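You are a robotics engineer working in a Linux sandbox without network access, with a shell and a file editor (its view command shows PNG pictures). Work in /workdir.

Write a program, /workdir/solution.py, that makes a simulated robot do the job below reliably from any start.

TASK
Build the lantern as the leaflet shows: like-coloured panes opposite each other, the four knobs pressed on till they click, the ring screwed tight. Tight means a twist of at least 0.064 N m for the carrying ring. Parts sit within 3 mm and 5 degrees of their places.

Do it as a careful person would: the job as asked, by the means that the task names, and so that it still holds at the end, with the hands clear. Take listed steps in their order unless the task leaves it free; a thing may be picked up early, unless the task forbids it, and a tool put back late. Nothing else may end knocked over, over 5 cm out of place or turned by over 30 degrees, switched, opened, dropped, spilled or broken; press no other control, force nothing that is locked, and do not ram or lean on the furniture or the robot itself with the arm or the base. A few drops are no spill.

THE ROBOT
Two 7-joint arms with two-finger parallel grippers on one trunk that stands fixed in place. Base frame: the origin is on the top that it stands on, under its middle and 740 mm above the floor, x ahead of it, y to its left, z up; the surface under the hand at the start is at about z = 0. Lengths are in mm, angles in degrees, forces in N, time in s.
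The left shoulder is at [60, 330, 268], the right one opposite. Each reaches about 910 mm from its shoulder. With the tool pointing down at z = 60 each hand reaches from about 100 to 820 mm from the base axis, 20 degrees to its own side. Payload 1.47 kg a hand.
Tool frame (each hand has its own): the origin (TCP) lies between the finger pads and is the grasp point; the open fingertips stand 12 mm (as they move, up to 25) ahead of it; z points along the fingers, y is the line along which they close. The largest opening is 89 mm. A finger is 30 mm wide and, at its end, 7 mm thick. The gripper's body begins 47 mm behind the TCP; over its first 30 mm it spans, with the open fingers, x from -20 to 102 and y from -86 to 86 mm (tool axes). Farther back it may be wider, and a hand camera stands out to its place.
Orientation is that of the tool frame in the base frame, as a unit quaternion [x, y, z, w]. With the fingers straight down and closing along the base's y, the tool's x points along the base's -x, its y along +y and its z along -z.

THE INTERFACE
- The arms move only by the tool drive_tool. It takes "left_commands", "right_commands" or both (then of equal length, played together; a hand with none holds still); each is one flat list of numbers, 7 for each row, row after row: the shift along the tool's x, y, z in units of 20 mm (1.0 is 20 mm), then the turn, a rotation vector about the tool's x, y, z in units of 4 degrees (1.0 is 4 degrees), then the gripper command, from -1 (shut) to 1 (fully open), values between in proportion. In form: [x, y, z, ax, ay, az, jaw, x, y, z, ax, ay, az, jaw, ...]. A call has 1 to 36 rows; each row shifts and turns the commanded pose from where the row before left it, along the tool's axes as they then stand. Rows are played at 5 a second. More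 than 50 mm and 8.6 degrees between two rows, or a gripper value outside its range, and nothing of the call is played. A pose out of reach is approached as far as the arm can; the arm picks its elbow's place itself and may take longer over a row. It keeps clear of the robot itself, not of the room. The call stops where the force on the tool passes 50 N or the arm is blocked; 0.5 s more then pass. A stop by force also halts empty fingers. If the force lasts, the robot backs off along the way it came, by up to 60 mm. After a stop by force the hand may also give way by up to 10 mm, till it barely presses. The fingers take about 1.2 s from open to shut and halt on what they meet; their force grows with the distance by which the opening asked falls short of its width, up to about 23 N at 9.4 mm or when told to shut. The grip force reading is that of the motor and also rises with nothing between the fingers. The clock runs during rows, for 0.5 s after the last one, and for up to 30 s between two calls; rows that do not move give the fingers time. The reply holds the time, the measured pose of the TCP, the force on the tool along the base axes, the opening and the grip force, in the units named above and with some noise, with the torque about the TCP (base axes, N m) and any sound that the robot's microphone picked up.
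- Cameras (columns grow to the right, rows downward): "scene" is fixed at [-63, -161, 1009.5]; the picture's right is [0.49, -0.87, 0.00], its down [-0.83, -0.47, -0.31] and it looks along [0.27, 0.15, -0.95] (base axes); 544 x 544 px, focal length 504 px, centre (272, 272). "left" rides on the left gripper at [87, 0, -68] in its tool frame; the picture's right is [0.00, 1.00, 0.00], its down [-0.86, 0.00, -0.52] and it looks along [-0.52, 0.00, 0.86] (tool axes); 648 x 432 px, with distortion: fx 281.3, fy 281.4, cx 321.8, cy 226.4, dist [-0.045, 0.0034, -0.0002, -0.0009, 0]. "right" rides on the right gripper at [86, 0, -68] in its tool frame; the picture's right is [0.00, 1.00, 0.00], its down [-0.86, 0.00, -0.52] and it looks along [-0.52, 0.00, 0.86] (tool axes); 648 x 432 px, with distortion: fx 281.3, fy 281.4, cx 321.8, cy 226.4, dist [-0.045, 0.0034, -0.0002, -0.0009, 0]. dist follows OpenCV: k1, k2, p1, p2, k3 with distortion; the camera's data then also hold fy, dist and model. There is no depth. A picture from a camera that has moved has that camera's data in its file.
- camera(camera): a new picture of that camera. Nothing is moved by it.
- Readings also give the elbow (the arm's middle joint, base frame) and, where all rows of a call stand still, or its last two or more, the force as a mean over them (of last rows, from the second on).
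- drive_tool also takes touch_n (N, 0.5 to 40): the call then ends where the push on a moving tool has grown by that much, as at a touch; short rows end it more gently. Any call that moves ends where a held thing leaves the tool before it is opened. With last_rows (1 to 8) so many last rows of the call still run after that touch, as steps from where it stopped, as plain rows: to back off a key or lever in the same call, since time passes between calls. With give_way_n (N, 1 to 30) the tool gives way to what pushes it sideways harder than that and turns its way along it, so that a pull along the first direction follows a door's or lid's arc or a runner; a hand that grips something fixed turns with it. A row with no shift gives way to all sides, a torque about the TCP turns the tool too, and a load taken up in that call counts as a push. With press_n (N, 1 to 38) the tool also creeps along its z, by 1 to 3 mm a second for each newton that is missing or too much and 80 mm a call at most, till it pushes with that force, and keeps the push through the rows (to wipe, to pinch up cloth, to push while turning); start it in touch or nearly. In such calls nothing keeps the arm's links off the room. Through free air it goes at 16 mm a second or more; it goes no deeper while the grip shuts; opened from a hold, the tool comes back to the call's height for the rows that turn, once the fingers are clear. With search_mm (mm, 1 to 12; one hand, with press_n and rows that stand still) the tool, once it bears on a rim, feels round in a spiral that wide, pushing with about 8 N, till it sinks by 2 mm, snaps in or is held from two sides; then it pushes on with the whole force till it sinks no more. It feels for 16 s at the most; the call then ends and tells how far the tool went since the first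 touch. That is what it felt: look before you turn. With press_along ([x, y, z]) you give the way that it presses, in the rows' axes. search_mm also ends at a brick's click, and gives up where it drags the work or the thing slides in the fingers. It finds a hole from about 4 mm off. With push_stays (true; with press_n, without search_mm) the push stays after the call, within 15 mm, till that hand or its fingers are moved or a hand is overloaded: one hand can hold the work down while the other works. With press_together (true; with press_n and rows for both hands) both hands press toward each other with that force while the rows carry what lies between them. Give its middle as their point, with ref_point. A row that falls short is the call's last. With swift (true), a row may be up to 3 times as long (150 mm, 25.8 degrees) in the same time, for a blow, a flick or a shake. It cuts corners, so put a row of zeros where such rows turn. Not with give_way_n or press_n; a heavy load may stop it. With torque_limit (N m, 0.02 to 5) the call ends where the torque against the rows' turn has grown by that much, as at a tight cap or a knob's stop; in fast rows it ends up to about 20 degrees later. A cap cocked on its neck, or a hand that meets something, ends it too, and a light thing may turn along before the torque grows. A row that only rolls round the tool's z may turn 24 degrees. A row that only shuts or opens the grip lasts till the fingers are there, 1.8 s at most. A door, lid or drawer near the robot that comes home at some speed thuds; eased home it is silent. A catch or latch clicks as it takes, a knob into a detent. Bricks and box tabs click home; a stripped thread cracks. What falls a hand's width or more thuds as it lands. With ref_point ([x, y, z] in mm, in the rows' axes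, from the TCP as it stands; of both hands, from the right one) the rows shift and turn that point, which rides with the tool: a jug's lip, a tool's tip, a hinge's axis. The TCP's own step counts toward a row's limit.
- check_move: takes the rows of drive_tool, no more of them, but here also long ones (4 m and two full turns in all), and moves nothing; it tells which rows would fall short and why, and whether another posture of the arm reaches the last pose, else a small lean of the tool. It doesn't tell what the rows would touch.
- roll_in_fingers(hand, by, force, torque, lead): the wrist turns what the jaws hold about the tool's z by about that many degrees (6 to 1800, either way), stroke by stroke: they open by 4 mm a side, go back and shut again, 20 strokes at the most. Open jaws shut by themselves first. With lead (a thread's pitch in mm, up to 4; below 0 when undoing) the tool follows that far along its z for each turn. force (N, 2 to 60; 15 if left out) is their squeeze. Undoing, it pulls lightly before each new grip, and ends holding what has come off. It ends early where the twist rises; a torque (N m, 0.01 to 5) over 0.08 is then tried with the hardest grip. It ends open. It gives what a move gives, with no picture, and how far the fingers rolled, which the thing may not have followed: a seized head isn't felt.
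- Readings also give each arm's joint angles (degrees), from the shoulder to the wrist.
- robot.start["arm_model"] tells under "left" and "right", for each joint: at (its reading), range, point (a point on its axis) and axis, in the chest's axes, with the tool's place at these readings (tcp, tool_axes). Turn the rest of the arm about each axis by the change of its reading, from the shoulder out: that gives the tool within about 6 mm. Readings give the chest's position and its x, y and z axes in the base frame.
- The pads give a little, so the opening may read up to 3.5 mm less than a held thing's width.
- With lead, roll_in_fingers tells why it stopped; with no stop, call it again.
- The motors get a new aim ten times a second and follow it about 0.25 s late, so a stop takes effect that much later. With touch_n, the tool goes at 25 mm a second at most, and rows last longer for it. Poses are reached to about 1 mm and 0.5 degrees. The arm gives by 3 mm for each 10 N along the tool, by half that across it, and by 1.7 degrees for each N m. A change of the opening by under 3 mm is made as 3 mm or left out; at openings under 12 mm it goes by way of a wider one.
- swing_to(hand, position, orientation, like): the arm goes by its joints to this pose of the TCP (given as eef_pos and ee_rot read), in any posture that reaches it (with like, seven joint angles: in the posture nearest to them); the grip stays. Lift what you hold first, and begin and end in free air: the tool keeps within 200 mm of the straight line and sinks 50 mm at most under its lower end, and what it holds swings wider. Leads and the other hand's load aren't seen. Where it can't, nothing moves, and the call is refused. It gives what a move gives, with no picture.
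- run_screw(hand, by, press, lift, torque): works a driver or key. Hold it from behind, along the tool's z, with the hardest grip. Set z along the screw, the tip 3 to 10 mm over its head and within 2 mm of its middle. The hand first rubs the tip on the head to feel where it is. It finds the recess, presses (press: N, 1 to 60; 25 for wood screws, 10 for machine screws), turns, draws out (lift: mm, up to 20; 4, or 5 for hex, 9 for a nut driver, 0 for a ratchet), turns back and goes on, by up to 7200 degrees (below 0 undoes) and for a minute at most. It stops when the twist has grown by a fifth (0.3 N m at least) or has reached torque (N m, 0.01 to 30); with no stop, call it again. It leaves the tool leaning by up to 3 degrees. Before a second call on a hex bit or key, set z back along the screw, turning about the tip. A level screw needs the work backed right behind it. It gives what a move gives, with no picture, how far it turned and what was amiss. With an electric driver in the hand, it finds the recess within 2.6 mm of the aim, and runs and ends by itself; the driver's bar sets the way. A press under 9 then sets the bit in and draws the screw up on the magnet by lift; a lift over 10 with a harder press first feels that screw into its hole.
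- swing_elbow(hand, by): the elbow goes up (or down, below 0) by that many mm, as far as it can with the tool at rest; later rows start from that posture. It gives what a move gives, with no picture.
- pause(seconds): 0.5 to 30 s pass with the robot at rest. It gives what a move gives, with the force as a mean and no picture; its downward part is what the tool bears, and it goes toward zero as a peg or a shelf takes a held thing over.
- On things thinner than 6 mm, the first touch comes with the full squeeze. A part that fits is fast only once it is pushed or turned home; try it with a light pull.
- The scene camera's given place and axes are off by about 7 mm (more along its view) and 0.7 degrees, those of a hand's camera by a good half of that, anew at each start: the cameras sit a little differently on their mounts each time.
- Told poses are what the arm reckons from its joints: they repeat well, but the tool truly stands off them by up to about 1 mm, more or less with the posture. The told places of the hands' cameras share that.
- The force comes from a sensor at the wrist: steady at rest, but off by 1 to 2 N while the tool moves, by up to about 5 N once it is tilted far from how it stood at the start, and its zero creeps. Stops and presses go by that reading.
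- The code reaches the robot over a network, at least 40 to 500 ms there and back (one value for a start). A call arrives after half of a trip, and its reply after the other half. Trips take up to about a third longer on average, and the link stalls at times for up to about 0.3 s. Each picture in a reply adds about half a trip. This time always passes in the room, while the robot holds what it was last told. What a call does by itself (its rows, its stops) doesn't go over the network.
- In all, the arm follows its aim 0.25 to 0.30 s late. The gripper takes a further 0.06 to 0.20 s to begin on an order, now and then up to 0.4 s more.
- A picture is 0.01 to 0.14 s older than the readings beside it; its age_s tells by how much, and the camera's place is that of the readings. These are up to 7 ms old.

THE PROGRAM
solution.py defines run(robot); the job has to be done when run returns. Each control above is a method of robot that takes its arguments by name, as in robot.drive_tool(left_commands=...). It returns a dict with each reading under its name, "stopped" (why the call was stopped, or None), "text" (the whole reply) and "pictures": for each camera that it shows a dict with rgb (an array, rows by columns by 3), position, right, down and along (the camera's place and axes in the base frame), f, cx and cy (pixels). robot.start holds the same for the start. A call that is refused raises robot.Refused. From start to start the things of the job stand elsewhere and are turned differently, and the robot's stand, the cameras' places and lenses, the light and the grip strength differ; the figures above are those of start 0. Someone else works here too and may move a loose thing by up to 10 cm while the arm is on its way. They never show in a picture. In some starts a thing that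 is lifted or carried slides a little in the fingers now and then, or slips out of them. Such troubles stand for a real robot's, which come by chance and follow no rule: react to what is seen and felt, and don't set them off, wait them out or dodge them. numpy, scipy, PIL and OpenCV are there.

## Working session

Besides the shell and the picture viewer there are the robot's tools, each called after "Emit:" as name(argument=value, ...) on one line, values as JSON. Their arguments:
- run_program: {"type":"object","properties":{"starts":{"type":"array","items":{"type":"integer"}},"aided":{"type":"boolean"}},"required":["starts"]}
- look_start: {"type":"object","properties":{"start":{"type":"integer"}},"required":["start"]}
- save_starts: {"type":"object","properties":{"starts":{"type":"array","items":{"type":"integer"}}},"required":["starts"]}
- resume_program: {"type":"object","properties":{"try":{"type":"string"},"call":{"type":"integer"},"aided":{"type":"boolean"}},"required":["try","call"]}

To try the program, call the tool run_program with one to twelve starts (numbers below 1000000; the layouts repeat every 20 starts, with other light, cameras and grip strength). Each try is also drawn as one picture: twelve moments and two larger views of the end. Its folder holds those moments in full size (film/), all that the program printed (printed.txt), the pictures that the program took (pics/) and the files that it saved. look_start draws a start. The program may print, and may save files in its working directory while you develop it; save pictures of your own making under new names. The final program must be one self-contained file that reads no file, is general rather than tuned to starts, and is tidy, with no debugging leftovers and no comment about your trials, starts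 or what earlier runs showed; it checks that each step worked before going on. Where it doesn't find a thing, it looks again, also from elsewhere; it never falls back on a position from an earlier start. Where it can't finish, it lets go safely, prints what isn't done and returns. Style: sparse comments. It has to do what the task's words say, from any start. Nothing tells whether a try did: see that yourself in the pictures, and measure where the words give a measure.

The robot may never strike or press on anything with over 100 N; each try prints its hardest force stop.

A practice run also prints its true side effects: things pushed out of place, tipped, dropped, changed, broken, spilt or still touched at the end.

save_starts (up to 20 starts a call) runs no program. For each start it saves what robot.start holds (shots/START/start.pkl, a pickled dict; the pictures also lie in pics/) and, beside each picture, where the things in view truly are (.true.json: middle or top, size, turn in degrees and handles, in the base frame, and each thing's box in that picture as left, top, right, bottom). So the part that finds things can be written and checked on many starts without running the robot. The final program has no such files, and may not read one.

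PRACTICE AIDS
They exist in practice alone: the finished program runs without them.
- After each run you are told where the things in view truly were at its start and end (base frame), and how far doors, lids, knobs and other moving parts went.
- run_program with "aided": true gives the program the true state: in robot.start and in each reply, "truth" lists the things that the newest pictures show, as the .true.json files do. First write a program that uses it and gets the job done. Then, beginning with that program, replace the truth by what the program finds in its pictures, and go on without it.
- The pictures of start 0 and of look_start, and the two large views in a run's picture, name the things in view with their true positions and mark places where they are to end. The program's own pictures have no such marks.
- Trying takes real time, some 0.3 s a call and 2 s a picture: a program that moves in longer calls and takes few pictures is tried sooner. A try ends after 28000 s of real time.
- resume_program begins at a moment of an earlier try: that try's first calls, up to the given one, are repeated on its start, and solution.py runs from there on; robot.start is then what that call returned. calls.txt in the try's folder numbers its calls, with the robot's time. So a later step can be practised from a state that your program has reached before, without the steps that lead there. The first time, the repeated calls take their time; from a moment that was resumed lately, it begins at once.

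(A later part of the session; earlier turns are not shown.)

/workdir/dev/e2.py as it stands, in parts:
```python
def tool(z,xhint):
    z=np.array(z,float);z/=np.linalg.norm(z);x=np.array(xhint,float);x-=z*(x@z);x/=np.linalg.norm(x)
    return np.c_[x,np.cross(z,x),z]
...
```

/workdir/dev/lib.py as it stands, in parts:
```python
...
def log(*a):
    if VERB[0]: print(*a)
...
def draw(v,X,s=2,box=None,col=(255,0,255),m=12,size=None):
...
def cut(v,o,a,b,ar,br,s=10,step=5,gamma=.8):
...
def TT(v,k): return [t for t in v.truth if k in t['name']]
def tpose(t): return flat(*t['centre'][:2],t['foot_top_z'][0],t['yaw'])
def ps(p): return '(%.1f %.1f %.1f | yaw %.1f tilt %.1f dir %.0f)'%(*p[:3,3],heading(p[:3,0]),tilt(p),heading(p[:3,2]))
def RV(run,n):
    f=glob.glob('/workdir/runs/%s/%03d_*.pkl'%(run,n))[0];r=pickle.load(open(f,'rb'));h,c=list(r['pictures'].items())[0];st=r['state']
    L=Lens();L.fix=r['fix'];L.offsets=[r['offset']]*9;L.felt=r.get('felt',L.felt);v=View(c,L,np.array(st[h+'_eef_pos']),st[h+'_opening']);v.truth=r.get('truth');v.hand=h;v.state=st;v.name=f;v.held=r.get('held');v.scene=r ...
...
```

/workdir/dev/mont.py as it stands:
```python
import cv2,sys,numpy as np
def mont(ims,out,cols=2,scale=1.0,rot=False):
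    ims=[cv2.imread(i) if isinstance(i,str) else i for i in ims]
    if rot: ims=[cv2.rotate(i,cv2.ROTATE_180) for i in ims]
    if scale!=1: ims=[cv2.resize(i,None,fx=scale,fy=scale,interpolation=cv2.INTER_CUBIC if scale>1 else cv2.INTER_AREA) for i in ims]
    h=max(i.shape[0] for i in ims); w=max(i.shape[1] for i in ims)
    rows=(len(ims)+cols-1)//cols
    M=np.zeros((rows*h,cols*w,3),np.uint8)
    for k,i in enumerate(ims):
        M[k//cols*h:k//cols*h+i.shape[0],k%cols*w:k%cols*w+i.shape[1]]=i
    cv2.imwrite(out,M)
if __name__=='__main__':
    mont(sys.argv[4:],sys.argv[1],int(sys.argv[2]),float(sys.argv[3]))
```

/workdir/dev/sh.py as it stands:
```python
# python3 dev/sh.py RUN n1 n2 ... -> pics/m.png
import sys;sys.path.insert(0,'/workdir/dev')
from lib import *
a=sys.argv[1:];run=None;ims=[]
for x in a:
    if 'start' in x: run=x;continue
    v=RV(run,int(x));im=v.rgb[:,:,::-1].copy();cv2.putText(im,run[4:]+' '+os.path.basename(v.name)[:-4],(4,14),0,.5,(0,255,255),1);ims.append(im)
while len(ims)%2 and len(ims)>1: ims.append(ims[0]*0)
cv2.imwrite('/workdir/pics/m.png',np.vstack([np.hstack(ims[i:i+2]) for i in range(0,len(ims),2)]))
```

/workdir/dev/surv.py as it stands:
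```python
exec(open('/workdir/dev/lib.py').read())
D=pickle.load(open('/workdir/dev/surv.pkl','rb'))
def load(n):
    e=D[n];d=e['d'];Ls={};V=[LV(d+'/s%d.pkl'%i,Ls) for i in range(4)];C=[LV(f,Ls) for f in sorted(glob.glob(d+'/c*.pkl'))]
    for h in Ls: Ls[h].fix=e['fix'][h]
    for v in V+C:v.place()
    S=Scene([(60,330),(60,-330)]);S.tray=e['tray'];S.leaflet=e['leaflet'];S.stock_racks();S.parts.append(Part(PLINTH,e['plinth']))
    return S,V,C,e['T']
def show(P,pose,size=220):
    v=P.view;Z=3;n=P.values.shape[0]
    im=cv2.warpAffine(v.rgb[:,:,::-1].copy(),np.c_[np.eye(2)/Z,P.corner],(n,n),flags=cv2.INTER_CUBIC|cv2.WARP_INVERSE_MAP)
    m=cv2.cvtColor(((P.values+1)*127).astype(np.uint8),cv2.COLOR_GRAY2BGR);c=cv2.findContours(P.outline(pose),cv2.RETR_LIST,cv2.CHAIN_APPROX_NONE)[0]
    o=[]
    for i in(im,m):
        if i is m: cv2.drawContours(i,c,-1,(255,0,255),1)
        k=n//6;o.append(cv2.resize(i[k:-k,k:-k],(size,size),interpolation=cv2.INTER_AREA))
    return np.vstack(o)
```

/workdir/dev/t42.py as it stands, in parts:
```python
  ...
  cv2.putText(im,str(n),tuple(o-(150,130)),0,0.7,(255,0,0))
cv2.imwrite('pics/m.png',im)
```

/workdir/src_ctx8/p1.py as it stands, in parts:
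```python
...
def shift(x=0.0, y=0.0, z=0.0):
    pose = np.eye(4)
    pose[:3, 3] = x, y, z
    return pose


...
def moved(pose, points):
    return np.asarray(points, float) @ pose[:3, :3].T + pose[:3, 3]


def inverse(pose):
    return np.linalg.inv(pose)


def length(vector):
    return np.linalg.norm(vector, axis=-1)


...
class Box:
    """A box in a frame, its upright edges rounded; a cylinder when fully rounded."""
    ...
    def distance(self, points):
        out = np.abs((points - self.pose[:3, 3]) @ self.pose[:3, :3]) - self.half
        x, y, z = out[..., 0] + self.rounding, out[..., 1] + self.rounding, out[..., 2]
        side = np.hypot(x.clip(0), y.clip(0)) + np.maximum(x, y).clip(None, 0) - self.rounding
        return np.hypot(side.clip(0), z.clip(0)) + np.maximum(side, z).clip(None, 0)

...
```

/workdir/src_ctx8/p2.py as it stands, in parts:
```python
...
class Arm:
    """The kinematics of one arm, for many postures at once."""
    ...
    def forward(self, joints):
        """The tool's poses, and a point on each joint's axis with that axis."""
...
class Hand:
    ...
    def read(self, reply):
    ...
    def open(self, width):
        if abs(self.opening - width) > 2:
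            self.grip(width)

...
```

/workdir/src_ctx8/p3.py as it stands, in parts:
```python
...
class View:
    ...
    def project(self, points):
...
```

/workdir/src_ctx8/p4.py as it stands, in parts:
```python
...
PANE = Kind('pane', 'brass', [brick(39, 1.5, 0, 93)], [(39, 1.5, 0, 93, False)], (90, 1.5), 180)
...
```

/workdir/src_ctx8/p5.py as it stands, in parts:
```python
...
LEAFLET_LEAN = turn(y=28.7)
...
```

```bash
cd /workdir; sed -n 895,916p runs/021_start85/log.txt | cut -c1-250; sed -n 750,759p runs/021_start88/log.txt | cut -c1-250; python3 - <<'E'
import pickle
r=pickle.load(open('shots/20/start.pkl','rb')) if __import__('os').path.exists('shots/20/start.pkl') else None
print(r.keys()); import json
print(r['arm_model']['left'])
E
```

```text
  938.7 l [183.6   6.4  39.4] e [-0.2  0.1  0.2] F [0.5 0.6 0.5] Tz 0.02 op 15.6 
  940.1 l [183.9   6.1  59.5] e [ 0.1 -0.2  0.3] F [0.2 0.7 0. ] Tz 0.03 op 15.6 
  941.4 l [183.5   6.1  89.4] e [-0.3 -0.2  0.2] F [0.5 0.3 0.2] Tz 0.01 op 15.6 
  pic 101_held_knob
  load knob [-5.3  0.9 -5.6] [11.4  0.   0. ] q 0.89
  held knob at [192.7  -1.7  72.9] tilt 99 dir 135 TRUE d [ 4.7 -3.7  2.9] tilt 92 yaw -146.0
STEP mount knob @941
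 route left cost 4.5 (357.1 46.3 172.9 | yaw 106.2 tilt 81.6 dir -74) [-33.  19.  46. 159. -64. -83.   0.]
  943.6 l [184.2   7.  277.6] e [0.8 0.3 0.7] F [ 0.   0.6 -0.2] Tz 0.02 op 15.6 
  947.1 l [457.3 130.3 811.5] e [ 0.6 -0.2  0. ] F [ 0.7  0.2 -0.2] Tz 0.01 op 15.6 {'swing': [20.0, -30.0, -0.0, 110.0, -33.0, -5.0, -76.0]}
  950.8 l [357.6  45.8 322.8] e [ 0.5 -0.5 -0.6] F [ 1.   0.2 -0.1] Tz -0.1 op 15.6 {'swing': [-33.0, 19.0, 46.0, 159.0, -64.0, -83.0, 0.0]}
  953.2 l [357.2  46.  207.2] e [ 0.1 -0.3  0.3] F [ 0.2 -0.1  0.2] Tz 0.03 op 15.6 
  pic 102_over_knob
  held knob at [361.5  28.3 197.7] tilt 0 dir -41 TRUE d [-1.5  2.3 -5.3] tilt 6 yaw 95.0
  lantern [-0.2 -0.7  0.6] -0.1 matched 0.76 1
  954.3 l [357.4  46.1 207.2] e [0.4 0.5 0.3] F [0.7 0.3 0.1] Tz -0.05 op 15.6 
  955.7 l [357.   46.  187.2] e [0.  0.4 0.3] F [1.  0.3 0.4] Tz -0.08 op 15.6 {'touch_n': 5}
  957.6 l [356.6  46.1 179.5] e [-0.4  0.5  2.6] F [0.5 0.2 0.1] Tz -0.03 op 15.6 {'touch_n': 5} the left forearm leant on something, up to 55 N hardest press of base, trunk or arm so far: 55 N stops so far: 1 stopped in row 5 (left hand): the arm wa
  probe 0.0 0.0 short by 6.6 [-0.2 -0.1  0. ]
  958.7 l [355.6  45.9 179.6] e [-1.  -0.2  0.1] F [0.7 0.4 0.4] Tz -0.06 op 15.6 {'press_n': 11} the left forearm leant on something, up to 56 N hardest press of base, trunk or arm so far: 55 N stops so far: 2 stopped in row 3 (left hand): the arm w
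  pressed, short by 6.7
  959.7 l [355.7  46.  186.5] e [ 0.1  0.1 -0.4] F [ 0.8  0.1 -0.3] Tz -0.06 op 15.6  the left forearm leant on something, up to 5 N hardest press of base, trunk or arm so far: 55 N stops so far: 2
  802.3 l [ 249.5 -208.6   88.9] e [ 0.2  0.3 -0.3] F [0.  0.5 0.1] Tz 0.0 op 15.5  head pan, tilt: [-6.2, 61.1]
  pic 069_held_knob
  load knob [ 0.5  0.  -0.7] [ 1.8  0.  -0. ] q 0.88
  held knob at [ 255.7 -208.4   70.1] tilt 89 dir -178 TRUE d [0.7 0.6 0.1] tilt 87 yaw -76.0
STEP mount knob @802
 route left cost 2.5 (338.7 -16.2 169.9 | yaw -148.6 tilt 91.2 dir -149) [  19.   25.    2.  102.   63.  118. -135.]
  805.0 l [ 249.8 -208.2  276.7] e [ 0.6  0.8 -0.2] F [0.1 0.5 0.1] Tz 0.0 op 15.5  head pan, tilt: [-6.2, 61.1]
  807.3 l [339.1 -16.  304.1] e [ 0.4  0.2 -0.6] F [-1.  -1.   0.8] Tz -0.03 op 15.5 {'swing': [19.0, 25.0, 2.0, 102.0, 63.0, 118.0, -135.0]} head pan, tilt: [-6.2, 61.1]
  809.2 l [338.  -16.1 211.4] e [-0.7  0.1  7.5] F [-1.2 -0.6  1. ] Tz 0.04 op 15.5  the left wrist leant on something, up to 16 N head pan, tilt: [-6.2, 61.1] stops so far: 1 stopped in row 5 (left hand): the arm was blocked
FAILED the left hand was stopped (stopped in row 5 (left hand): the arm was blocked; the commanded pose is now the measured one)Traceback (most recent call last):
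  File "<stdin>", line 3, in <module>
AttributeError: 'NoneType' object has no attribute 'keys'
```

View /workdir/runs/021_start85/film/09_932s.png

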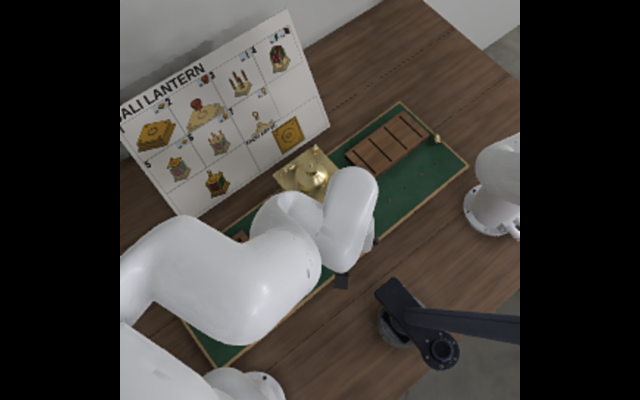

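```bash
cd /workdir; ls shots | head -30; cat dev/mock.py; cat dev/mk39.py
```

```text
0
1
10
11
12
13
14
15
16
17
18
19
2
3
4
5
6
7
8
9
# dry run of the planning on the surveyed layouts: python3 dev/mock.py [-v] n...
exec(open('/workdir/dev/surv.py').read())
SCENE=[None];KN={k.name:k for k in SMALL};OUT=[]
def log(*a):
    s=' '.join(map(str,a))
    if VERB[0]: print(s)
    if s.startswith(('FAILED','SITE','TIDY')): OUT.append(s[:60])
class MH(Hand):
    def go(s,pose,step=30,twist=8,wait=0,**o):
        for p in along(s.aim,pose,50)[1:]:
            j=s.arm.solve(p,s.joints,14)
            if len(j): s.joints=j[0]
            else: OUT.append('IK? '+s.name+ps(p))
        s.aim=s.pose=pose;s.stopped='touch' if o.get('touch_n')==4 else None
    def drive(s,rows,**o): s.heard='snap'
    def can_go(s,*p): return True
    def grip(s,w): s.opening=w if w else s.expect
    def swing(s,j,pose=None): s.stopped=None;s.aim=s.pose=s.arm.forward(j)[0][0] if pose is None else pose;s.joints=j;s.swings+=1;return True
    def look(s,tag=''):
        class V: origin=moved(s.pose,CAMERA[:3,3]);tool=s.pose
        return V
    swings=0;expect=0
Hand=MH
class MJ(Job):
    def survey(s):
        S,V,C,T=load(s.n)
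        for k,p,l in pickle.load(open('/workdir/dev/found.pkl','rb'))[s.n]:
            S.parts.append(Part(KN[k],p));S.parts[-1].leaning=l
        s.scene.tray,s.scene.leaflet,s.scene.parts=S.tray,S.leaflet,S.parts
        for p in S.of(PANE)[:2]: p.red=True
        s.plinth=S.of(PLINTH)[0];s.surveyed=True
    def inspect(s,p): s.views_of(p.middle,2);p.inspected=True
    def sight(s,v,part,pose): return s.site if part is s.plinth and s.carried else pose
    carried=False
    def set_down(s,h): Job.set_down(s,h);s.carried=True
    def sight_load(s,*a): pass
    sight_lantern=confirm=sight_load
    def reach(s,route,part):
        route.hand.expect=route.grasp.width
        if part.kind in SMALL and part.state!='fitted': OUT.append('%s%s%.0f'%(route.hand.name[0].upper(),part.kind.name[0],route.cost))
        return Job.reach(s,route,part)
    def lower(s,h,goal,fit): h.go(goal);h.heard='';OUT.append('>') if h.part.kind in SMALL else None
    def lay_down(s,h,t):
        p=h.part;up=p.upright;Job.lay_down(s,h,t);m=p.middle;k=p.kind;sl,ht=(0,k.half[2]) if up else k.lying
        p.pose=k.pose((*m[:2],s.scene.level(m)+ht),heading(p.pose[:3,2]),sl);OUT.append('(%.0f,%.0f)'%tuple(m[:2]))
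    def stroke(s,h,r,m): h.go(h.aim@turn(z=m/2));h.go(h.aim@turn(z=m/2));return m,s.seats[-1].turned>1500
    def search(s,p): p.sought=True
if __name__=='__main__':
  a=sys.argv[1:]
  if '-v' in a: VERB[0]=1;a.remove('-v')
  for n in [int(x) for x in a] or sorted(D):
    class RB:
        start=pickle.load(open('/workdir/shots/%d/start.pkl'%(n%20),'rb'))
        class Refused(Exception): pass
    J=MJ(RB);J.n=n;OUT.clear();t0=time.time()
    try: J.build();r='OK'
    except Failed as e: r='FAIL %s: %s'%(e,J.undone())
    J.finish()
    print(n,r,'%.0fs'%(time.time()-t0),'swings',sum(h.swings for h in J.hands),' '.join(OUT)[:900],flush=True)
exec(open('/workdir/dev/mock.py').read().split("if __name__")[0])
def mk(n):
    class RB:
        start=pickle.load(open('/workdir/shots/%d/start.pkl'%(n%20),'rb'))
        class Refused(Exception): pass
    J=MJ(RB);J.n=n;J.survey();return J
```

```bash
cd /workdir; for d in runs/021_start* runs/018_start* runs/019* runs/020*; do echo $d; grep -n -B1 "leant" $d/log.txt 2>/dev/null| grep leant | cut -c1-200 | awk 'NR<=3'; done
```

```text
runs/021_start81
579:  599.6 r [349.3 170.8 187.4] e [0.1 1.1 1.6] F [ 0.8  0.1 -0.2] Tz 0.03 op 15.6 {'touch_n': 5} the right wrist leant on something, up to 14 N
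580:  601.3 r [349.7 170.1 176.3] e [0.5 0.4 0.5] F [ 0.7  0.  -0.2] Tz 0.03 op 15.6 {'touch_n': 5} the right wrist leant on something, up to 8 N
581:  602.9 r [349.2 170.4 168.6] e [0.  0.7 4.8] F [ 0.5 -0.3  3.5] Tz 0.02 op 15.6 {'touch_n': 5} the right wrist leant on something, up to 10 N stopped in row 4 (right hand): touch
runs/021_start83
650:  945.2 r [392.4  89.4 186.1] e [ 0.7  0.  -0.4] F [ 1.2  0.  -0.4] Tz 0.08 op 15.7 {'touch_n': 5} the right wrist leant on something, up to 9 N
651:  947.2 r [391.6  89.4 175.7] e [-0.1  0.  -0.8] F [ 1.1  0.6 -0.7] Tz 0.09 op 15.7 {'touch_n': 5} the right wrist leant on something, up to 5 N
652:  949.1 r [392.   89.9 170.4] e [0.3 0.5 5.9] F [ 1.  -0.6  1.6] Tz 0.0 op 15.7 {'touch_n': 5} the right wrist leant on something, up to 10 N stopped in row 4 (right hand): touch
runs/021_start85
626:  642.2 l [371.7  44.4 174.5] e [2.  0.1 7.3] F [ 0.7  0.3 -0.1] Tz -0.03 op 15.6 {'touch_n': 5} the left wrist leant on something, up to 7 N stopped in row 4 (left hand): touch
912:  957.6 l [356.6  46.1 179.5] e [-0.4  0.5  2.6] F [0.5 0.2 0.1] Tz -0.03 op 15.6 {'touch_n': 5} the left forearm leant on something, up to 55 N hardest press of base, trunk or arm so far: 55 N st
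914:  958.7 l [355.6  45.9 179.6] e [-1.  -0.2  0.1] F [0.7 0.4 0.4] Tz -0.06 op 15.6 {'press_n': 11} the left forearm leant on something, up to 56 N hardest press of base, trunk or arm so far: 55 N s
runs/021_start87
runs/021_start88
758:  809.2 l [338.  -16.1 211.4] e [-0.7  0.1  7.5] F [-1.2 -0.6  1. ] Tz 0.04 op 15.5  the left wrist leant on something, up to 16 N head pan, tilt: [-6.2, 61.1] stops so far: 1 stopped in row 5 (le
runs/021_start89
runs/021_start90
766:  940.2 r [360.8  83.9 182.2] e [-0.3  0.  -1.7] F [-1.6  1.  -0.5] Tz 0.13 op 15.7 {'touch_n': 5} the right wrist leant on something, up to 13 N
767:  942.0 r [361.7  84.  172.6] e [ 0.6  0.1 -1.3] F [-0.8  0.7 -0.6] Tz 0.1 op 15.7 {'touch_n': 5} the right wrist leant on something, up to 8 N
768:  943.5 r [362.   84.2 170.3] e [0.9 0.3 8.4] F [-0.4  0.7  1.7] Tz 0.14 op 15.7 {'touch_n': 5} the right wrist leant on something, up to 9 N stopped in row 4 (right hand): touch
runs/021_start96
runs/018_start60
runs/018_start61
runs/018_start62
runs/018_start63
runs/018_start64
runs/018_start65
runs/018_start66
runs/018_start67
868:  1196.6 r [358.6  65.  203.4] e [ 0.1 -0.  -0.2] F [-1.4 -2.9  2.2] Tz -0.47 op 15.5  the right wrist leant on something, up to 7 N
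873:  1200.0 r [357.1  65.6 183.9] e [-0.5  0.2  0.3] F [-1.3 -2.7  2.1] Tz -0.45 op 15.5 {'touch_n': 5} the right wrist leant on something, up to 17 N
874:  1202.0 r [358.   65.1 174.1] e [ 0.4 -0.3  0.5] F [-1.3 -2.6  2.4] Tz -0.44 op 15.5 {'touch_n': 5} the right wrist leant on something, up to 10 N
runs/018_start68
629:  1021.5 l [339.5 -95.3 205.3] e [-0.4 -0.5  0.3] F [-2.4  1.2  0. ] Tz 0.34 op 15.5  the left wrist leant on something, up to 8 N
634:  1026.2 l [338.8 -94.5 185.2] e [ 0.  -0.1  0.2] F [-2.3  1.1  0.2] Tz 0.32 op 15.5 {'touch_n': 5} the left wrist leant on something, up to 13 N
635:  1028.4 l [338.9 -94.6 174.9] e [ 0.1 -0.2 -0.1] F [-2.1  1.1  0. ] Tz 0.36 op 15.5 {'touch_n': 5} the left wrist leant on something, up to 11 N
runs/018_start69
runs/018_start70
runs/018_start71
runs/019_start1
runs/019_start10
runs/019_start16
runs/019_start23
runs/019_start3
runs/019_start36
runs/019_start51
runs/019_start70
runs/020_start1
runs/020_start16
runs/020_start3
runs/020_start51
runs/020_start70
```

```bash
cd /workdir; cat > dev/t44.py <<'E'
exec(open('/workdir/dev/lib.py').read())
st=pickle.load(open('/workdir/shots/0/start.pkl','rb'))
m=st['arm_model']['left']
for k,v in m.items(): print(k,np.array(v).round(2).tolist())
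A={h:Arm(st['arm_model'][h],np.array(st['chest position'])) for h in ('left','right')}
for run in sorted(glob.glob('runs/021_start*'))+['runs/018_start67','runs/018_start68']:
    for f in sorted(glob.glob(run+'/*_over_knob.pkl')):
        r=pickle.load(open(f,'rb'));h=list(r['pictures'])[0];s=r['state'];j=np.array(s[h+'_joint angles'])
        P,pts,ax=A[h].forward(j)
        if abs(P[0][2,2])>.5: continue
        pts=pts[0]-[0,0,34]
        Lf=r['scene']['leaflet'];B=Box(Lf@LEAFLET_LEAN,(0,150),(-210,210),(0,302))
        L=open(run+'/log.txt').read().split('pic '+os.path.basename(f)[:-4])
        nxt=L[1].split('STEP')[0] if len(L)>1 else ''
        print(run[-10:],os.path.basename(f)[:3],h[0],j.round(),'LEANT' if 'leant' in nxt else '     ','j5',pts[4].round(),'j6',pts[5].round(),'j7',pts[6].round(),'d',B.distance(pts[4:]).round(),B.distance(moved(P[0],[(0,0,-215),(0,0,-170),(0,0,-300)])-[0,0,34]).round())
E
python3 dev/t44.py
```

```text
at [61.09, -24.32, -23.55, 125.8, -9.82, 76.91, -138.27]
range [[-175.0, 175.0], [-116.0, 118.0], [-175.0, 175.0], [-3.0, 181.0], [-175.0, 175.0], [-95.0, 178.0], [-175.0, 175.0]]
point [[60.0, 330.0, 0.0], [60.0, 330.0, 0.0], [1.7, 435.6, 267.0], [41.2, 407.4, 286.9], [312.1, 184.0, 283.5], [312.1, 184.0, 283.5], [369.0, 133.6, 186.5]]
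axis [[0.0, 0.0, -1.0], [0.88, 0.48, 0.0], [0.2, -0.36, -0.91], [0.63, 0.76, -0.16], [-0.73, 0.65, 0.23], [0.66, 0.75, 0.0], [-0.0, -0.0, 1.0]]Traceback (most recent call last):
  File "/workdir/dev/t44.py", line 4, in <module>
    for k,v in m.items(): print(k,np.array(v).round(2).tolist())
                                  ~~~~~~~~~~~~~~~~~^^^
numpy._core._exceptions._UFuncOutputCastingError: Cannot cast ufunc 'multiply' output from dtype('float64') to dtype('bool') with casting rule 'same_kind'
```

```bash
cd /workdir; sed -i 's/^for k,v in m.items().*$//' dev/t44.py; python3 dev/t44.py
```

```text
21_start81 064 r [  30.   51.    7.   76.   66.  106. -130.] LEANT j5 [536.   2. 235.] j6 [536.   2. 235.] j7 [482.  98. 181.] d [ 78.  78. 107.] [56. 91. -9.]
21_start81 072 l [104. -12.   5. 166. -55. 101. 158.]       j5 [-11. 129. 260.] j6 [-11. 129. 260.] j7 [ 85. 128. 182.] d [578. 578. 458.] [516. 476. 592.]
21_start81 081 l [ 71.  36.  -2.  99. -41. 122. 151.]       j5 [ 238. -151.  254.] j6 [ 238. -151.  254.] j7 [295. -69. 181.] d [343. 343. 257.] [272. 260. 311.]
21_start81 093 l [ 61.  35.  20. 102. -35. 130. 166.]       j5 [ 168. -159.  260.] j6 [ 168. -159.  260.] j7 [208. -74. 180.] d [408. 408. 333.] [349. 337. 386.]
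21_start83 061 r [  31.   35.  -20.  106.   71.  115. -147.]       j5 [ 532. -203.  243.] j6 [ 532. -203.  243.] j7 [ 494. -106.  176.] d [209. 209. 137.] [144. 137. 186.]
21_start83 070 r [  22.   48.    6.   80.   61.  110. -133.] LEANT j5 [573. -81. 244.] j6 [573. -81. 244.] j7 [521.  14. 184.] d [95. 95. 91.] [47. 77. 36.]
21_start83 079 r [  2.  30.  14. 157. -74. -80.  -7.]       j5 [ 280. -258.  118.] j6 [ 280. -258.  118.] j7 [ 290. -155.  185.] d [353. 353. 322.] [354. 331. 407.]
21_start83 088 l [  -5.   -1.   -1.  155.   69.   96. -156.]       j5 [327. 360. 254.] j6 [327. 360. 254.] j7 [333. 262. 180.] d [265. 265. 232.] [214. 226. 193.]
21_start85 068 r [   4.   20.    1.  126.   65.  102. -149.]       j5 [ 463. -301.  253.] j6 [ 463. -301.  253.] j7 [ 449. -201.  182.] d [169. 169.  98.] [103.  96. 154.]
21_start85 074 l [   5.   28.    2.  125.   74.  109. -154.] LEANT j5 [464. 284. 195.] j6 [464. 284. 195.] j7 [440. 173. 147.] d [94. 94. 82.] [48. 71. 62.]
21_start85 097 l [   5.   21.    3.  128.   71.  100. -150.]       j5 [455. 279. 236.] j6 [455. 279. 236.] j7 [441. 176. 170.] d [118. 118.  92.] [64. 83. 73.]
21_start85 102 l [-28.  52.  35. 156. -72. -78. -28.] LEANT j5 [257. 261.  71.] j6 [257. 261.  71.] j7 [315. 188. 152.] d [209. 209. 194.] [205. 197. 238.]
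21_start85 103 l [   4.   27.    2.  126.   73.  107. -153.]       j5 [463. 282. 206.] j6 [463. 282. 206.] j7 [442. 173. 152.] d [99. 99. 83.] [51. 73. 63.]
21_start85 114 r [  76.  -78.  -93.  176.   23.   22. -118.]       j5 [ 217. -327.  217.] j6 [ 217. -327.  217.] j7 [ 282. -230.  177.] d [349. 349. 245.] [266. 250. 312.]
21_start88 070 l [ 76.  61.  -2.  57. -46. 140. 140.]       j5 [ 212. -271.  234.] j6 [ 212. -271.  234.] j7 [ 283. -190.  174.] d [322. 322. 234.] [245. 238. 278.]
21_start88 081 l [   4.   23.    3.  123.   58.  108. -152.]       j5 [475. 279. 240.] j6 [475. 279. 240.] j7 [435. 184. 172.] d [164. 164. 122.] [104. 113. 131.]
21_start88 089 l [ 80.  69.  -8.  42. -26. 154. 148.]       j5 [ 203. -293.  235.] j6 [ 203. -293.  235.] j7 [ 241. -196.  170.] d [333. 333. 269.] [265. 267. 281.]
21_start88 124 l [-11.  31.  10. 171. -88. -82. -22.]       j5 [198. 326. 113.] j6 [198. 326. 113.] j7 [230. 226. 178.] d [340. 340. 309.] [330. 314. 373.]
21_start89 097 r [  18.   23.   -1.  121.   63.  105. -149.]       j5 [ 469. -207.  250.] j6 [ 469. -207.  250.] j7 [ 428. -114.  180.] d [111. 111. 107.] [65. 94. 56.]
21_start90 077 r [  14.   28.    0.  115.   64.  105. -147.]       j5 [ 498. -214.  245.] j6 [ 498. -214.  245.] j7 [ 462. -118.  177.] d [183. 183. 143.] [122. 134. 135.]
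21_start90 086 r [  26.   55.    7.   68.   54.  122. -132.] LEANT j5 [582. -34. 238.] j6 [582. -34. 238.] j7 [507.  44. 181.] d [ 66.  66. 105.] [ 52.  89. -17.]
21_start90 092 l [ 77.  57.  -4.  62. -27. 144. 154.]       j5 [ 221. -259.  252.] j6 [ 221. -259.  252.] j7 [ 256. -165.  179.] d [420. 420. 331.] [351. 336. 393.]
21_start90 101 l [118.  30.  -6. 168.  96. -81.  17.]       j5 [  4. 182. 114.] j6 [  4. 182. 114.] j7 [ 96. 133. 181.] d [536. 536. 468.] [528. 487. 607.]
21_start96 060 r [  11.   24.    2.  124.   73.  100. -149.]       j5 [ 464. -239.  231.] j6 [ 464. -239.  231.] j7 [ 445. -135.  167.] d [123. 123.  88.] [61. 77. 97.]
21_start96 072 l [   4.   25.   -1.  118.   54.  110. -150.]       j5 [500. 309. 255.] j6 [500. 309. 255.] j7 [464. 216. 182.] d [116. 116.  95.] [61. 84. 74.]
21_start96 081 r [ 102.  -89.  -89.  173.   44.   -3. -133.]       j5 [ 222. -259.  237.] j6 [ 222. -259.  237.] j7 [ 274. -163.  181.] d [329. 329. 242.] [250. 243. 283.]
21_start96 090 l [  7. -80. 118. 155. 154. -27. -39.]       j5 [ -5. 102. 112.] j6 [ -5. 102. 112.] j7 [101. 127. 171.] d [483. 483. 404.] [463. 422. 542.]
18_start67 063 l [ 80.  59.  -7.  58. -26. 144. 151.]       j5 [ 209. -270.  259.] j6 [ 209. -270.  259.] j7 [ 249. -180.  185.] d [396. 396. 314.] [326. 316. 359.]
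18_start67 072 r [  13.   24.   -0.  118.   62.  104. -147.]       j5 [ 487. -232.  257.] j6 [ 487. -232.  257.] j7 [ 454. -138.  185.] d [150. 150. 135.] [ 97. 123.  85.]
18_start67 081 l [   1.   -7.   -1.  160.   73.   94. -155.]       j5 [299. 331. 258.] j6 [299. 331. 258.] j7 [303. 234. 182.] d [330. 330. 278.] [269. 274. 279.]
18_start67 090 r [  24.   53.    6.   74.   55.  122. -135.] LEANT j5 [578. -57. 229.] j6 [578. -57. 229.] j7 [502.  22. 173.] d [50. 50. 92.] [ 38.  75. -34.]
18_start68 068 l [  25.   41.    5.   94.   65.  107. -138.] LEANT j5 [522.  75. 236.] j6 [522.  75. 236.] j7 [467. -18. 177.] d [69. 69. 83.] [ 37.  69. -22.]
```

```bash
cd /workdir; cat > dev/t45.py <<'E'
exec(open('/workdir/dev/lib.py').read())
fs=sorted(glob.glob('runs/021_start*/*_over_pane.pkl'));print(len(fs), len(glob.glob('runs/*/*grab_pane.pkl')), sorted(set(f.split('/')[1] for f in glob.glob('runs/*/*grab_pane.pkl'))))
ims=[]
for f in fs[::2][:16]:
    v=RV(f.split('/')[1],int(os.path.basename(f)[:3]))
    p=v.tool@v.held
    t=min(TT(v,'pane'),key=lambda t:length(moved(p,PANE.middle)-t['centre']))
    d=moved(inverse(v.tool),t['centre'])-moved(v.held,PANE.middle)
    print(f,d,t.get('tilt'))
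    X=moved(p,[(39,0,93),(39,0,0),(-39,0,93),(-39,0,0)])
    c=v.project(X);x0=int(c[0,0])-40
    im=draw(v,X,2.5,(x0,110,x0+80,400));cv2.putText(im,'%.1f %.1f %.1f'%tuple(d),(2,14),0,.5,(0,255,255),1)
    ims.append(im)
cv2.imwrite('pics/m.png',np.vstack([np.hstack(ims[:8]),np.hstack(ims[8:16])]))
E
python3 dev/t45.py
```

```text
32 11 ['013_start46', '014_start42', '014_start47', '014_start51']
runs/021_start81/042_over_pane.pkl [-1.12  0.07  0.36] 0
runs/021_start81/046_over_pane.pkl [-0.53 -0.43  0.32] 0
runs/021_start83/046_over_pane.pkl [1.09 0.13 0.77] 0
runs/021_start83/050_over_pane.pkl [ 1.04 -0.19  0.66] 0
runs/021_start85/053_over_pane.pkl [ 0.48  0.6  -0.94] 0
runs/021_start85/057_over_pane.pkl [-0.58  0.01  0.03] 0
runs/021_start87/045_over_pane.pkl [-0.77  0.05 -0.14] 0
runs/021_start87/049_over_pane.pkl [-3.13  0.56 -0.84] 0
runs/021_start88/055_over_pane.pkl [ 1.52 -0.34 -0.25] 0
runs/021_start88/059_over_pane.pkl [-0.22 -1.1   0.64] 0
runs/021_start89/079_over_pane.pkl [0.69 0.38 0.21] 0
runs/021_start89/083_over_pane.pkl [-0.29 -0.33 -2.27] 1
runs/021_start90/059_over_pane.pkl [0.4  0.38 0.27] 0
runs/021_start90/063_over_pane.pkl [ 0.16  0.15 -0.53] 0
runs/021_start96/042_over_pane.pkl [-0.47  0.11 -0.25] 0
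runs/021_start96/046_over_pane.pkl [-0.18  0.57 -0.6 ] 0
```

View /workdir/pics/m.png

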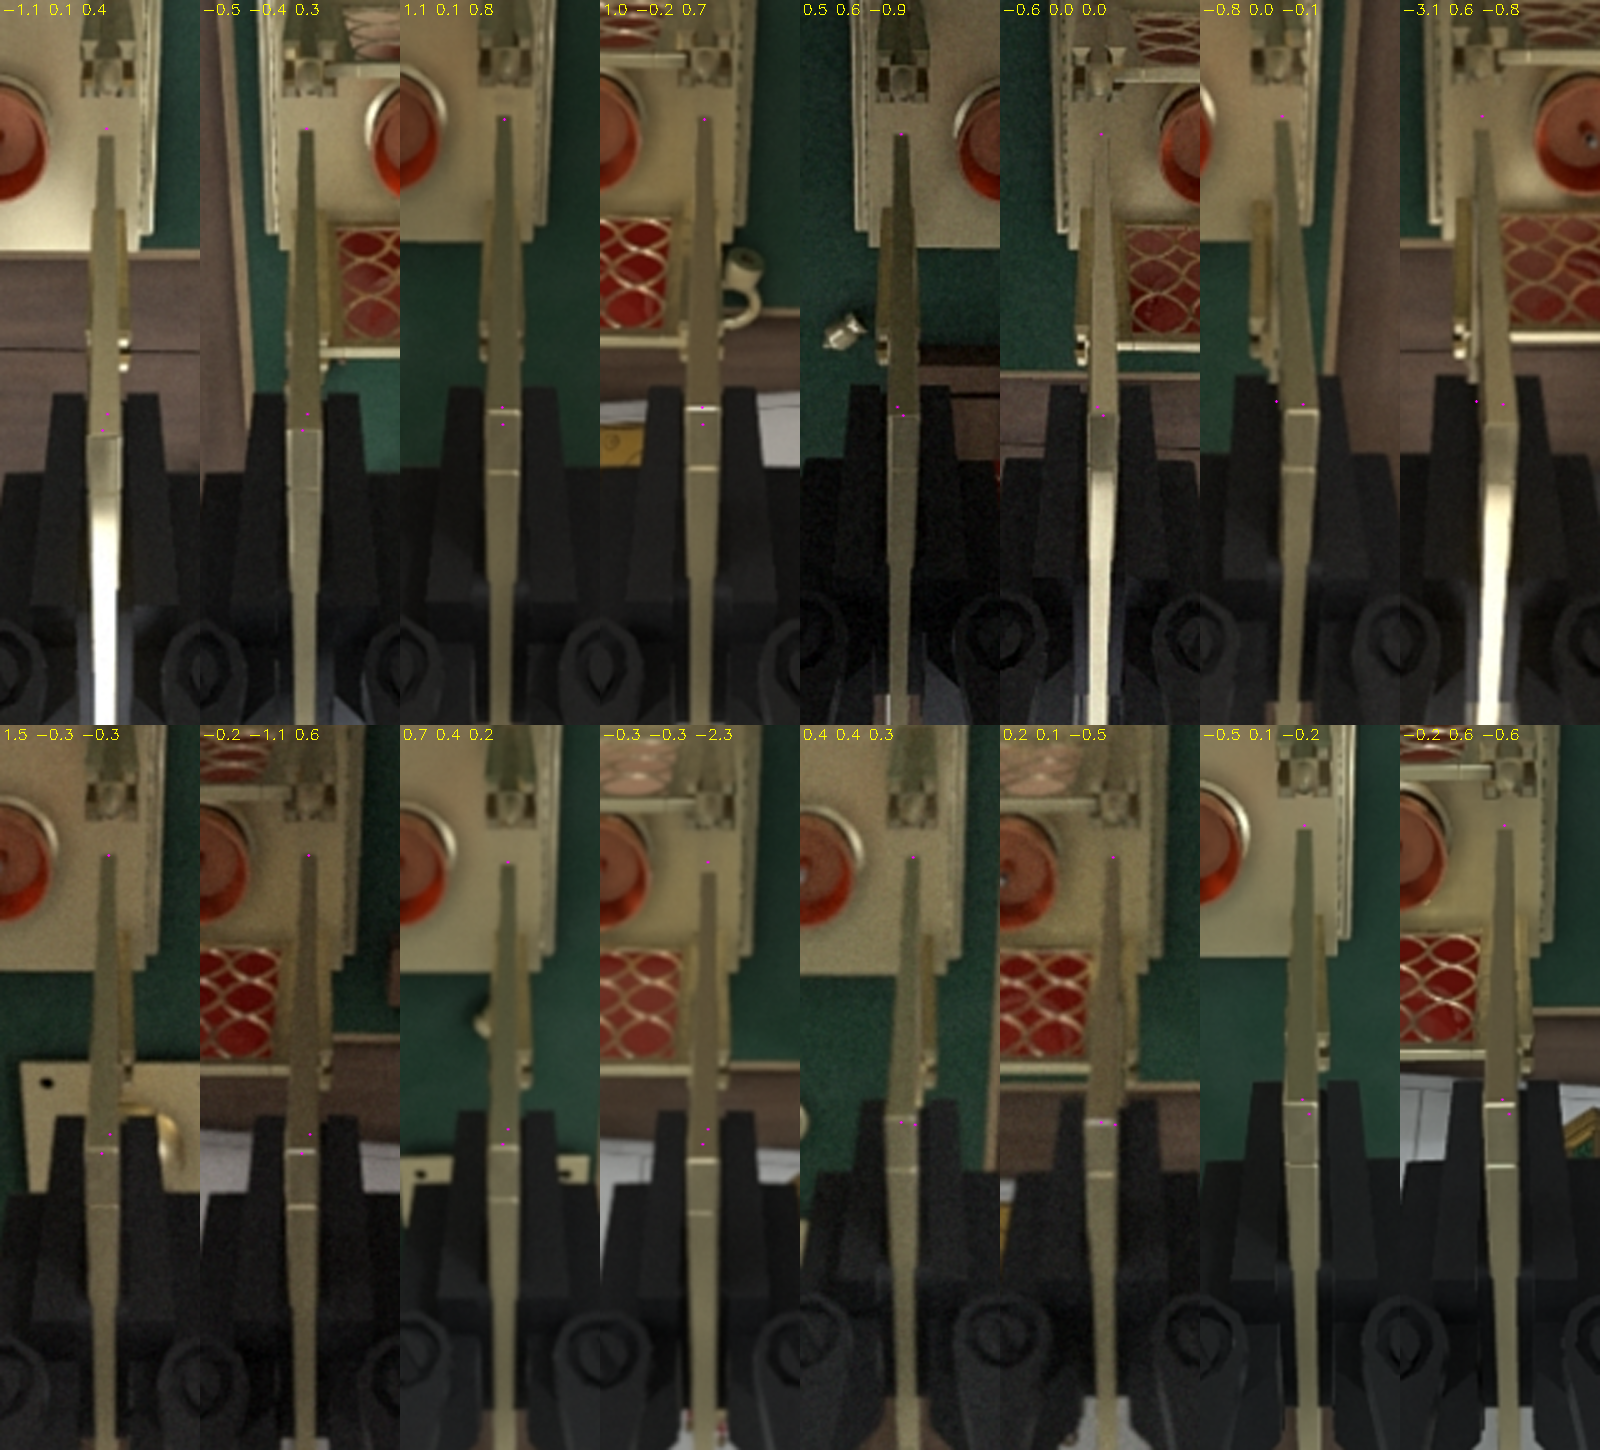

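```bash
cd /workdir; cat > dev/t46.py <<'E'
exec(open('/workdir/dev/lib.py').read())
fs=sorted(glob.glob('runs/01[5-9]_start*/*_over_pane.pkl')+glob.glob('runs/02*_start*/*_over_pane.pkl'));print(len(fs))
out=[]
for f in fs:
    v=RV(f.split('/')[1],int(os.path.basename(f)[:3]))
    if not v.truth: continue
    p=v.tool@v.held
    if not TT(v,'pane'): continue
    t=min(TT(v,'pane'),key=lambda t:length(moved(p,PANE.middle)-t['centre']))
    d=moved(inverse(v.tool),t['centre'])-moved(v.held,PANE.middle)
    out.append((f,d,t.get('tilt')))
    if abs(d[2])>2 or abs(d[0])>1.8 or t.get('tilt',0)>0: print(f,d,t.get('tilt'))
D=np.array([o[1] for o in out]);print(len(D),np.median(D,0),D.std(0))
E
python3 dev/t46.py; grep -h -A12 "pic.*over_pane" runs/021_start87/log.txt | cut -c1-200 | sed -n 40,60p
```

```text
48
runs/018_start65/055_over_pane.pkl [ 2.25 -0.4   0.7 ] 0
runs/018_start67/051_over_pane.pkl [0.22 0.32 0.81] 1
runs/021_start81/044_over_pane.pkl [-0.44 -0.66  3.37] 0
runs/021_start87/049_over_pane.pkl [-3.13  0.56 -0.84] 0
runs/021_start88/057_over_pane.pkl [ 2.05 -0.46 -0.81] 0
runs/021_start88/061_over_pane.pkl [-1.8   0.38 -0.65] 0
runs/021_start89/081_over_pane.pkl [-1.14  0.19 -2.03] 1
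runs/021_start89/083_over_pane.pkl [-0.29 -0.33 -2.27] 1
48 [0.11 0.02 0.03] [1.02 0.34 0.84]
  457.4 l [298.5  78.7 139.5] e [-0.5  0.3 -0.3] F [ 1.2 -0.9 -2. ] Tz -0.03 op 3.2 
  458.5 l [298.7  78.5 139.6] e [-0.1  0.   0.6] F [ 0.  -0.2  0. ] Tz -0.03 op 3.2 
--
  pic 051_over_pane
  held pane at [296.4  -6.5 224.3] tilt 0 dir -131 TRUE d [1.4 0.5 0.3] tilt 0 yaw -1.0
  lantern [ 0.2 -0.3  1.1] 0.4 matched 0.43 1
  483.3 l [296.2  -7.5 258.2] e [-0.3 -0.3 -0.3] F [-0.3 -0.1 -0.6] Tz 0.0 op 3.2 
  485.1 l [296.1  -7.6 228.7] e [-0.4 -0.4  0.2] F [-0.4 -0.1 -0.6] Tz 0.0 op 3.2 {'touch_n': 6}
  486.8 l [296.3  -7.6 218.9] e [-0.2 -0.4  0.4] F [-0.3 -0.1 -0.6] Tz 0.0 op 3.2 {'touch_n': 6}
  490.8 l [296.9  -8.1 169.1] e [ 0.4 -0.9 46.6] F [ 1.8 -1.6 -2.3] Tz 0.0 op 3.2 {'touch_n': 6} stopped in row 17 (left hand): touch
  probe 0.0 0.0 short by 38.6 [ 2.1 -1.5 -1.7]
  493.0 l [297.   -8.9 162.5] e [ 0.1 -0.8 -6.6] F [-0.1  0.8  8.3] Tz -0.01 op 3.2 {'press_n': 11}
  494.3 l [296.5  -7.9 161.9] e [-0.5  0.8 -4.3] F [ 1.9 -1.9  1.1] Tz 0.0 op 3.2 
  495.3 l [296.8  -8.1 161.8] e [-0.1  0.2 -0.8] F [ 0.4 -1.   0.1] Tz -0.01 op 3.2 
  pressed, short by 31.3
  496.6 l [296.8  -8.  161.7] e [ 0.   0.1 -0.1] F [-0.7 -0.1 -0.1] Tz 0.0 op 22.7 
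```

```bash
cd /workdir; grep -A14 "pic 049_over_pane" runs/021_start87/log.txt | cut -c1-200; python3 dev/sh.py 021_start87 48 50 51 52
```

```text
  pic 049_over_pane
  held pane at [298.1  79.5 224.2] tilt 0 dir 135 TRUE d [ 3.1  0.5 -0.8] tilt 0 yaw -1.0
  lantern [ 0.4 -0.3  0.6] -0.4 matched 0.66 1
  442.9 l [298.9  78.2 258.4] e [ 0.3 -0.9 -0.1] F [-0.2  0.1 -0.9] Tz 0.0 op 3.2 
  444.8 l [298.6  78.4 228.8] e [-0.  -0.7  0.3] F [-0.3  0.  -0.6] Tz 0.0 op 3.2 {'touch_n': 6}
  446.4 l [298.7  78.6 219. ] e [ 0.1 -0.5  0.5] F [-0.1  0.  -0.3] Tz 0.0 op 3.2 {'touch_n': 6}
  451.8 l [298.5  78.7 143.8] e [-0.1 -0.4 21.3] F [ 0.3 -0.3 -4.4] Tz -0.03 op 3.2 {'touch_n': 6} stopped in row 24 (left hand): touch
  probe 0.0 0.0 short by 13.3 [ 0.5 -0.4 -3.5]
  454.1 l [299.   77.7 139.5] e [ 0.5 -1.  -4.3] F [-2.8  2.4  8.7] Tz -0.11 op 3.5 {'press_n': 11}
  455.3 l [298.8  78.5 139.4] e [ 0.3  0.3 -4.1] F [ 1.  -0.8  1.5] Tz -0.05 op 3.2 
  456.4 l [298.4  78.6 139.4] e [-0.6  0.3 -1. ] F [ 2.7 -0.7  0.1] Tz -0.03 op 3.2 
  457.4 l [298.5  78.7 139.5] e [-0.5  0.3 -0.3] F [ 1.2 -0.9 -2. ] Tz -0.03 op 3.2 
  458.5 l [298.7  78.5 139.6] e [-0.1  0.   0.6] F [ 0.  -0.2  0. ] Tz -0.03 op 3.2 
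  pressed, short by 9.1
  459.8 l [298.7  78.5 139.5] e [ 0.   0.  -0.1] F [-0.4  0.1  0.1] Tz 0.0 op 22.7 
```

View /workdir/pics/m.png

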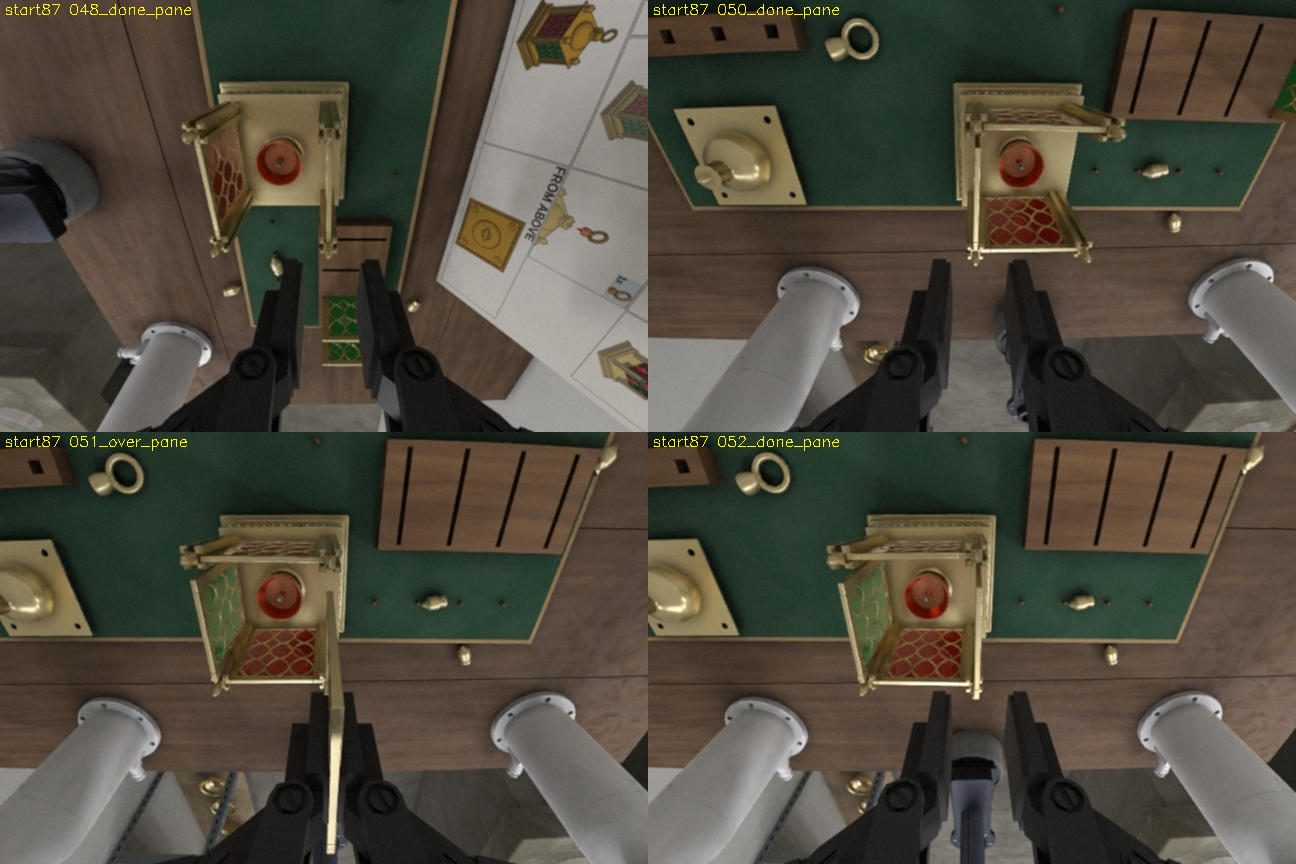

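```bash
cd /workdir; cat > dev/t47.py <<'E'
exec(open('/workdir/dev/lib.py').read())
fs=sorted(glob.glob('runs/01[5-9]_start*/*_over_pane.pkl')+glob.glob('runs/02*_start*/*_over_pane.pkl'))
V=[]
for f in fs:
    v=RV(f.split('/')[1],int(os.path.basename(f)[:3]))
    if not v.truth or not TT(v,'pane'): continue
    p=v.tool@v.held
    t=min(TT(v,'pane'),key=lambda t:length(moved(p,PANE.middle)-t['centre']))
    v.true=shift(*(t['centre']-moved(p,PANE.middle)))@p
    if moved(inverse(p),v.origin)[0]<0: print('other side')
    V.append(v)
if __name__=='__main__':
  ims=[cut(v,v.true[:3,3]+v.true[:3,2]*93,v.true[:3,0],v.true[:3,1],(15,50),(-4,4),12) for v in V[::3]]
  cv2.imwrite('pics/m.png',np.hstack([np.vstack(ims[:8]),np.vstack(ims[8:16])]))
E
python3 dev/t47.py
```

```text
(no output)
```

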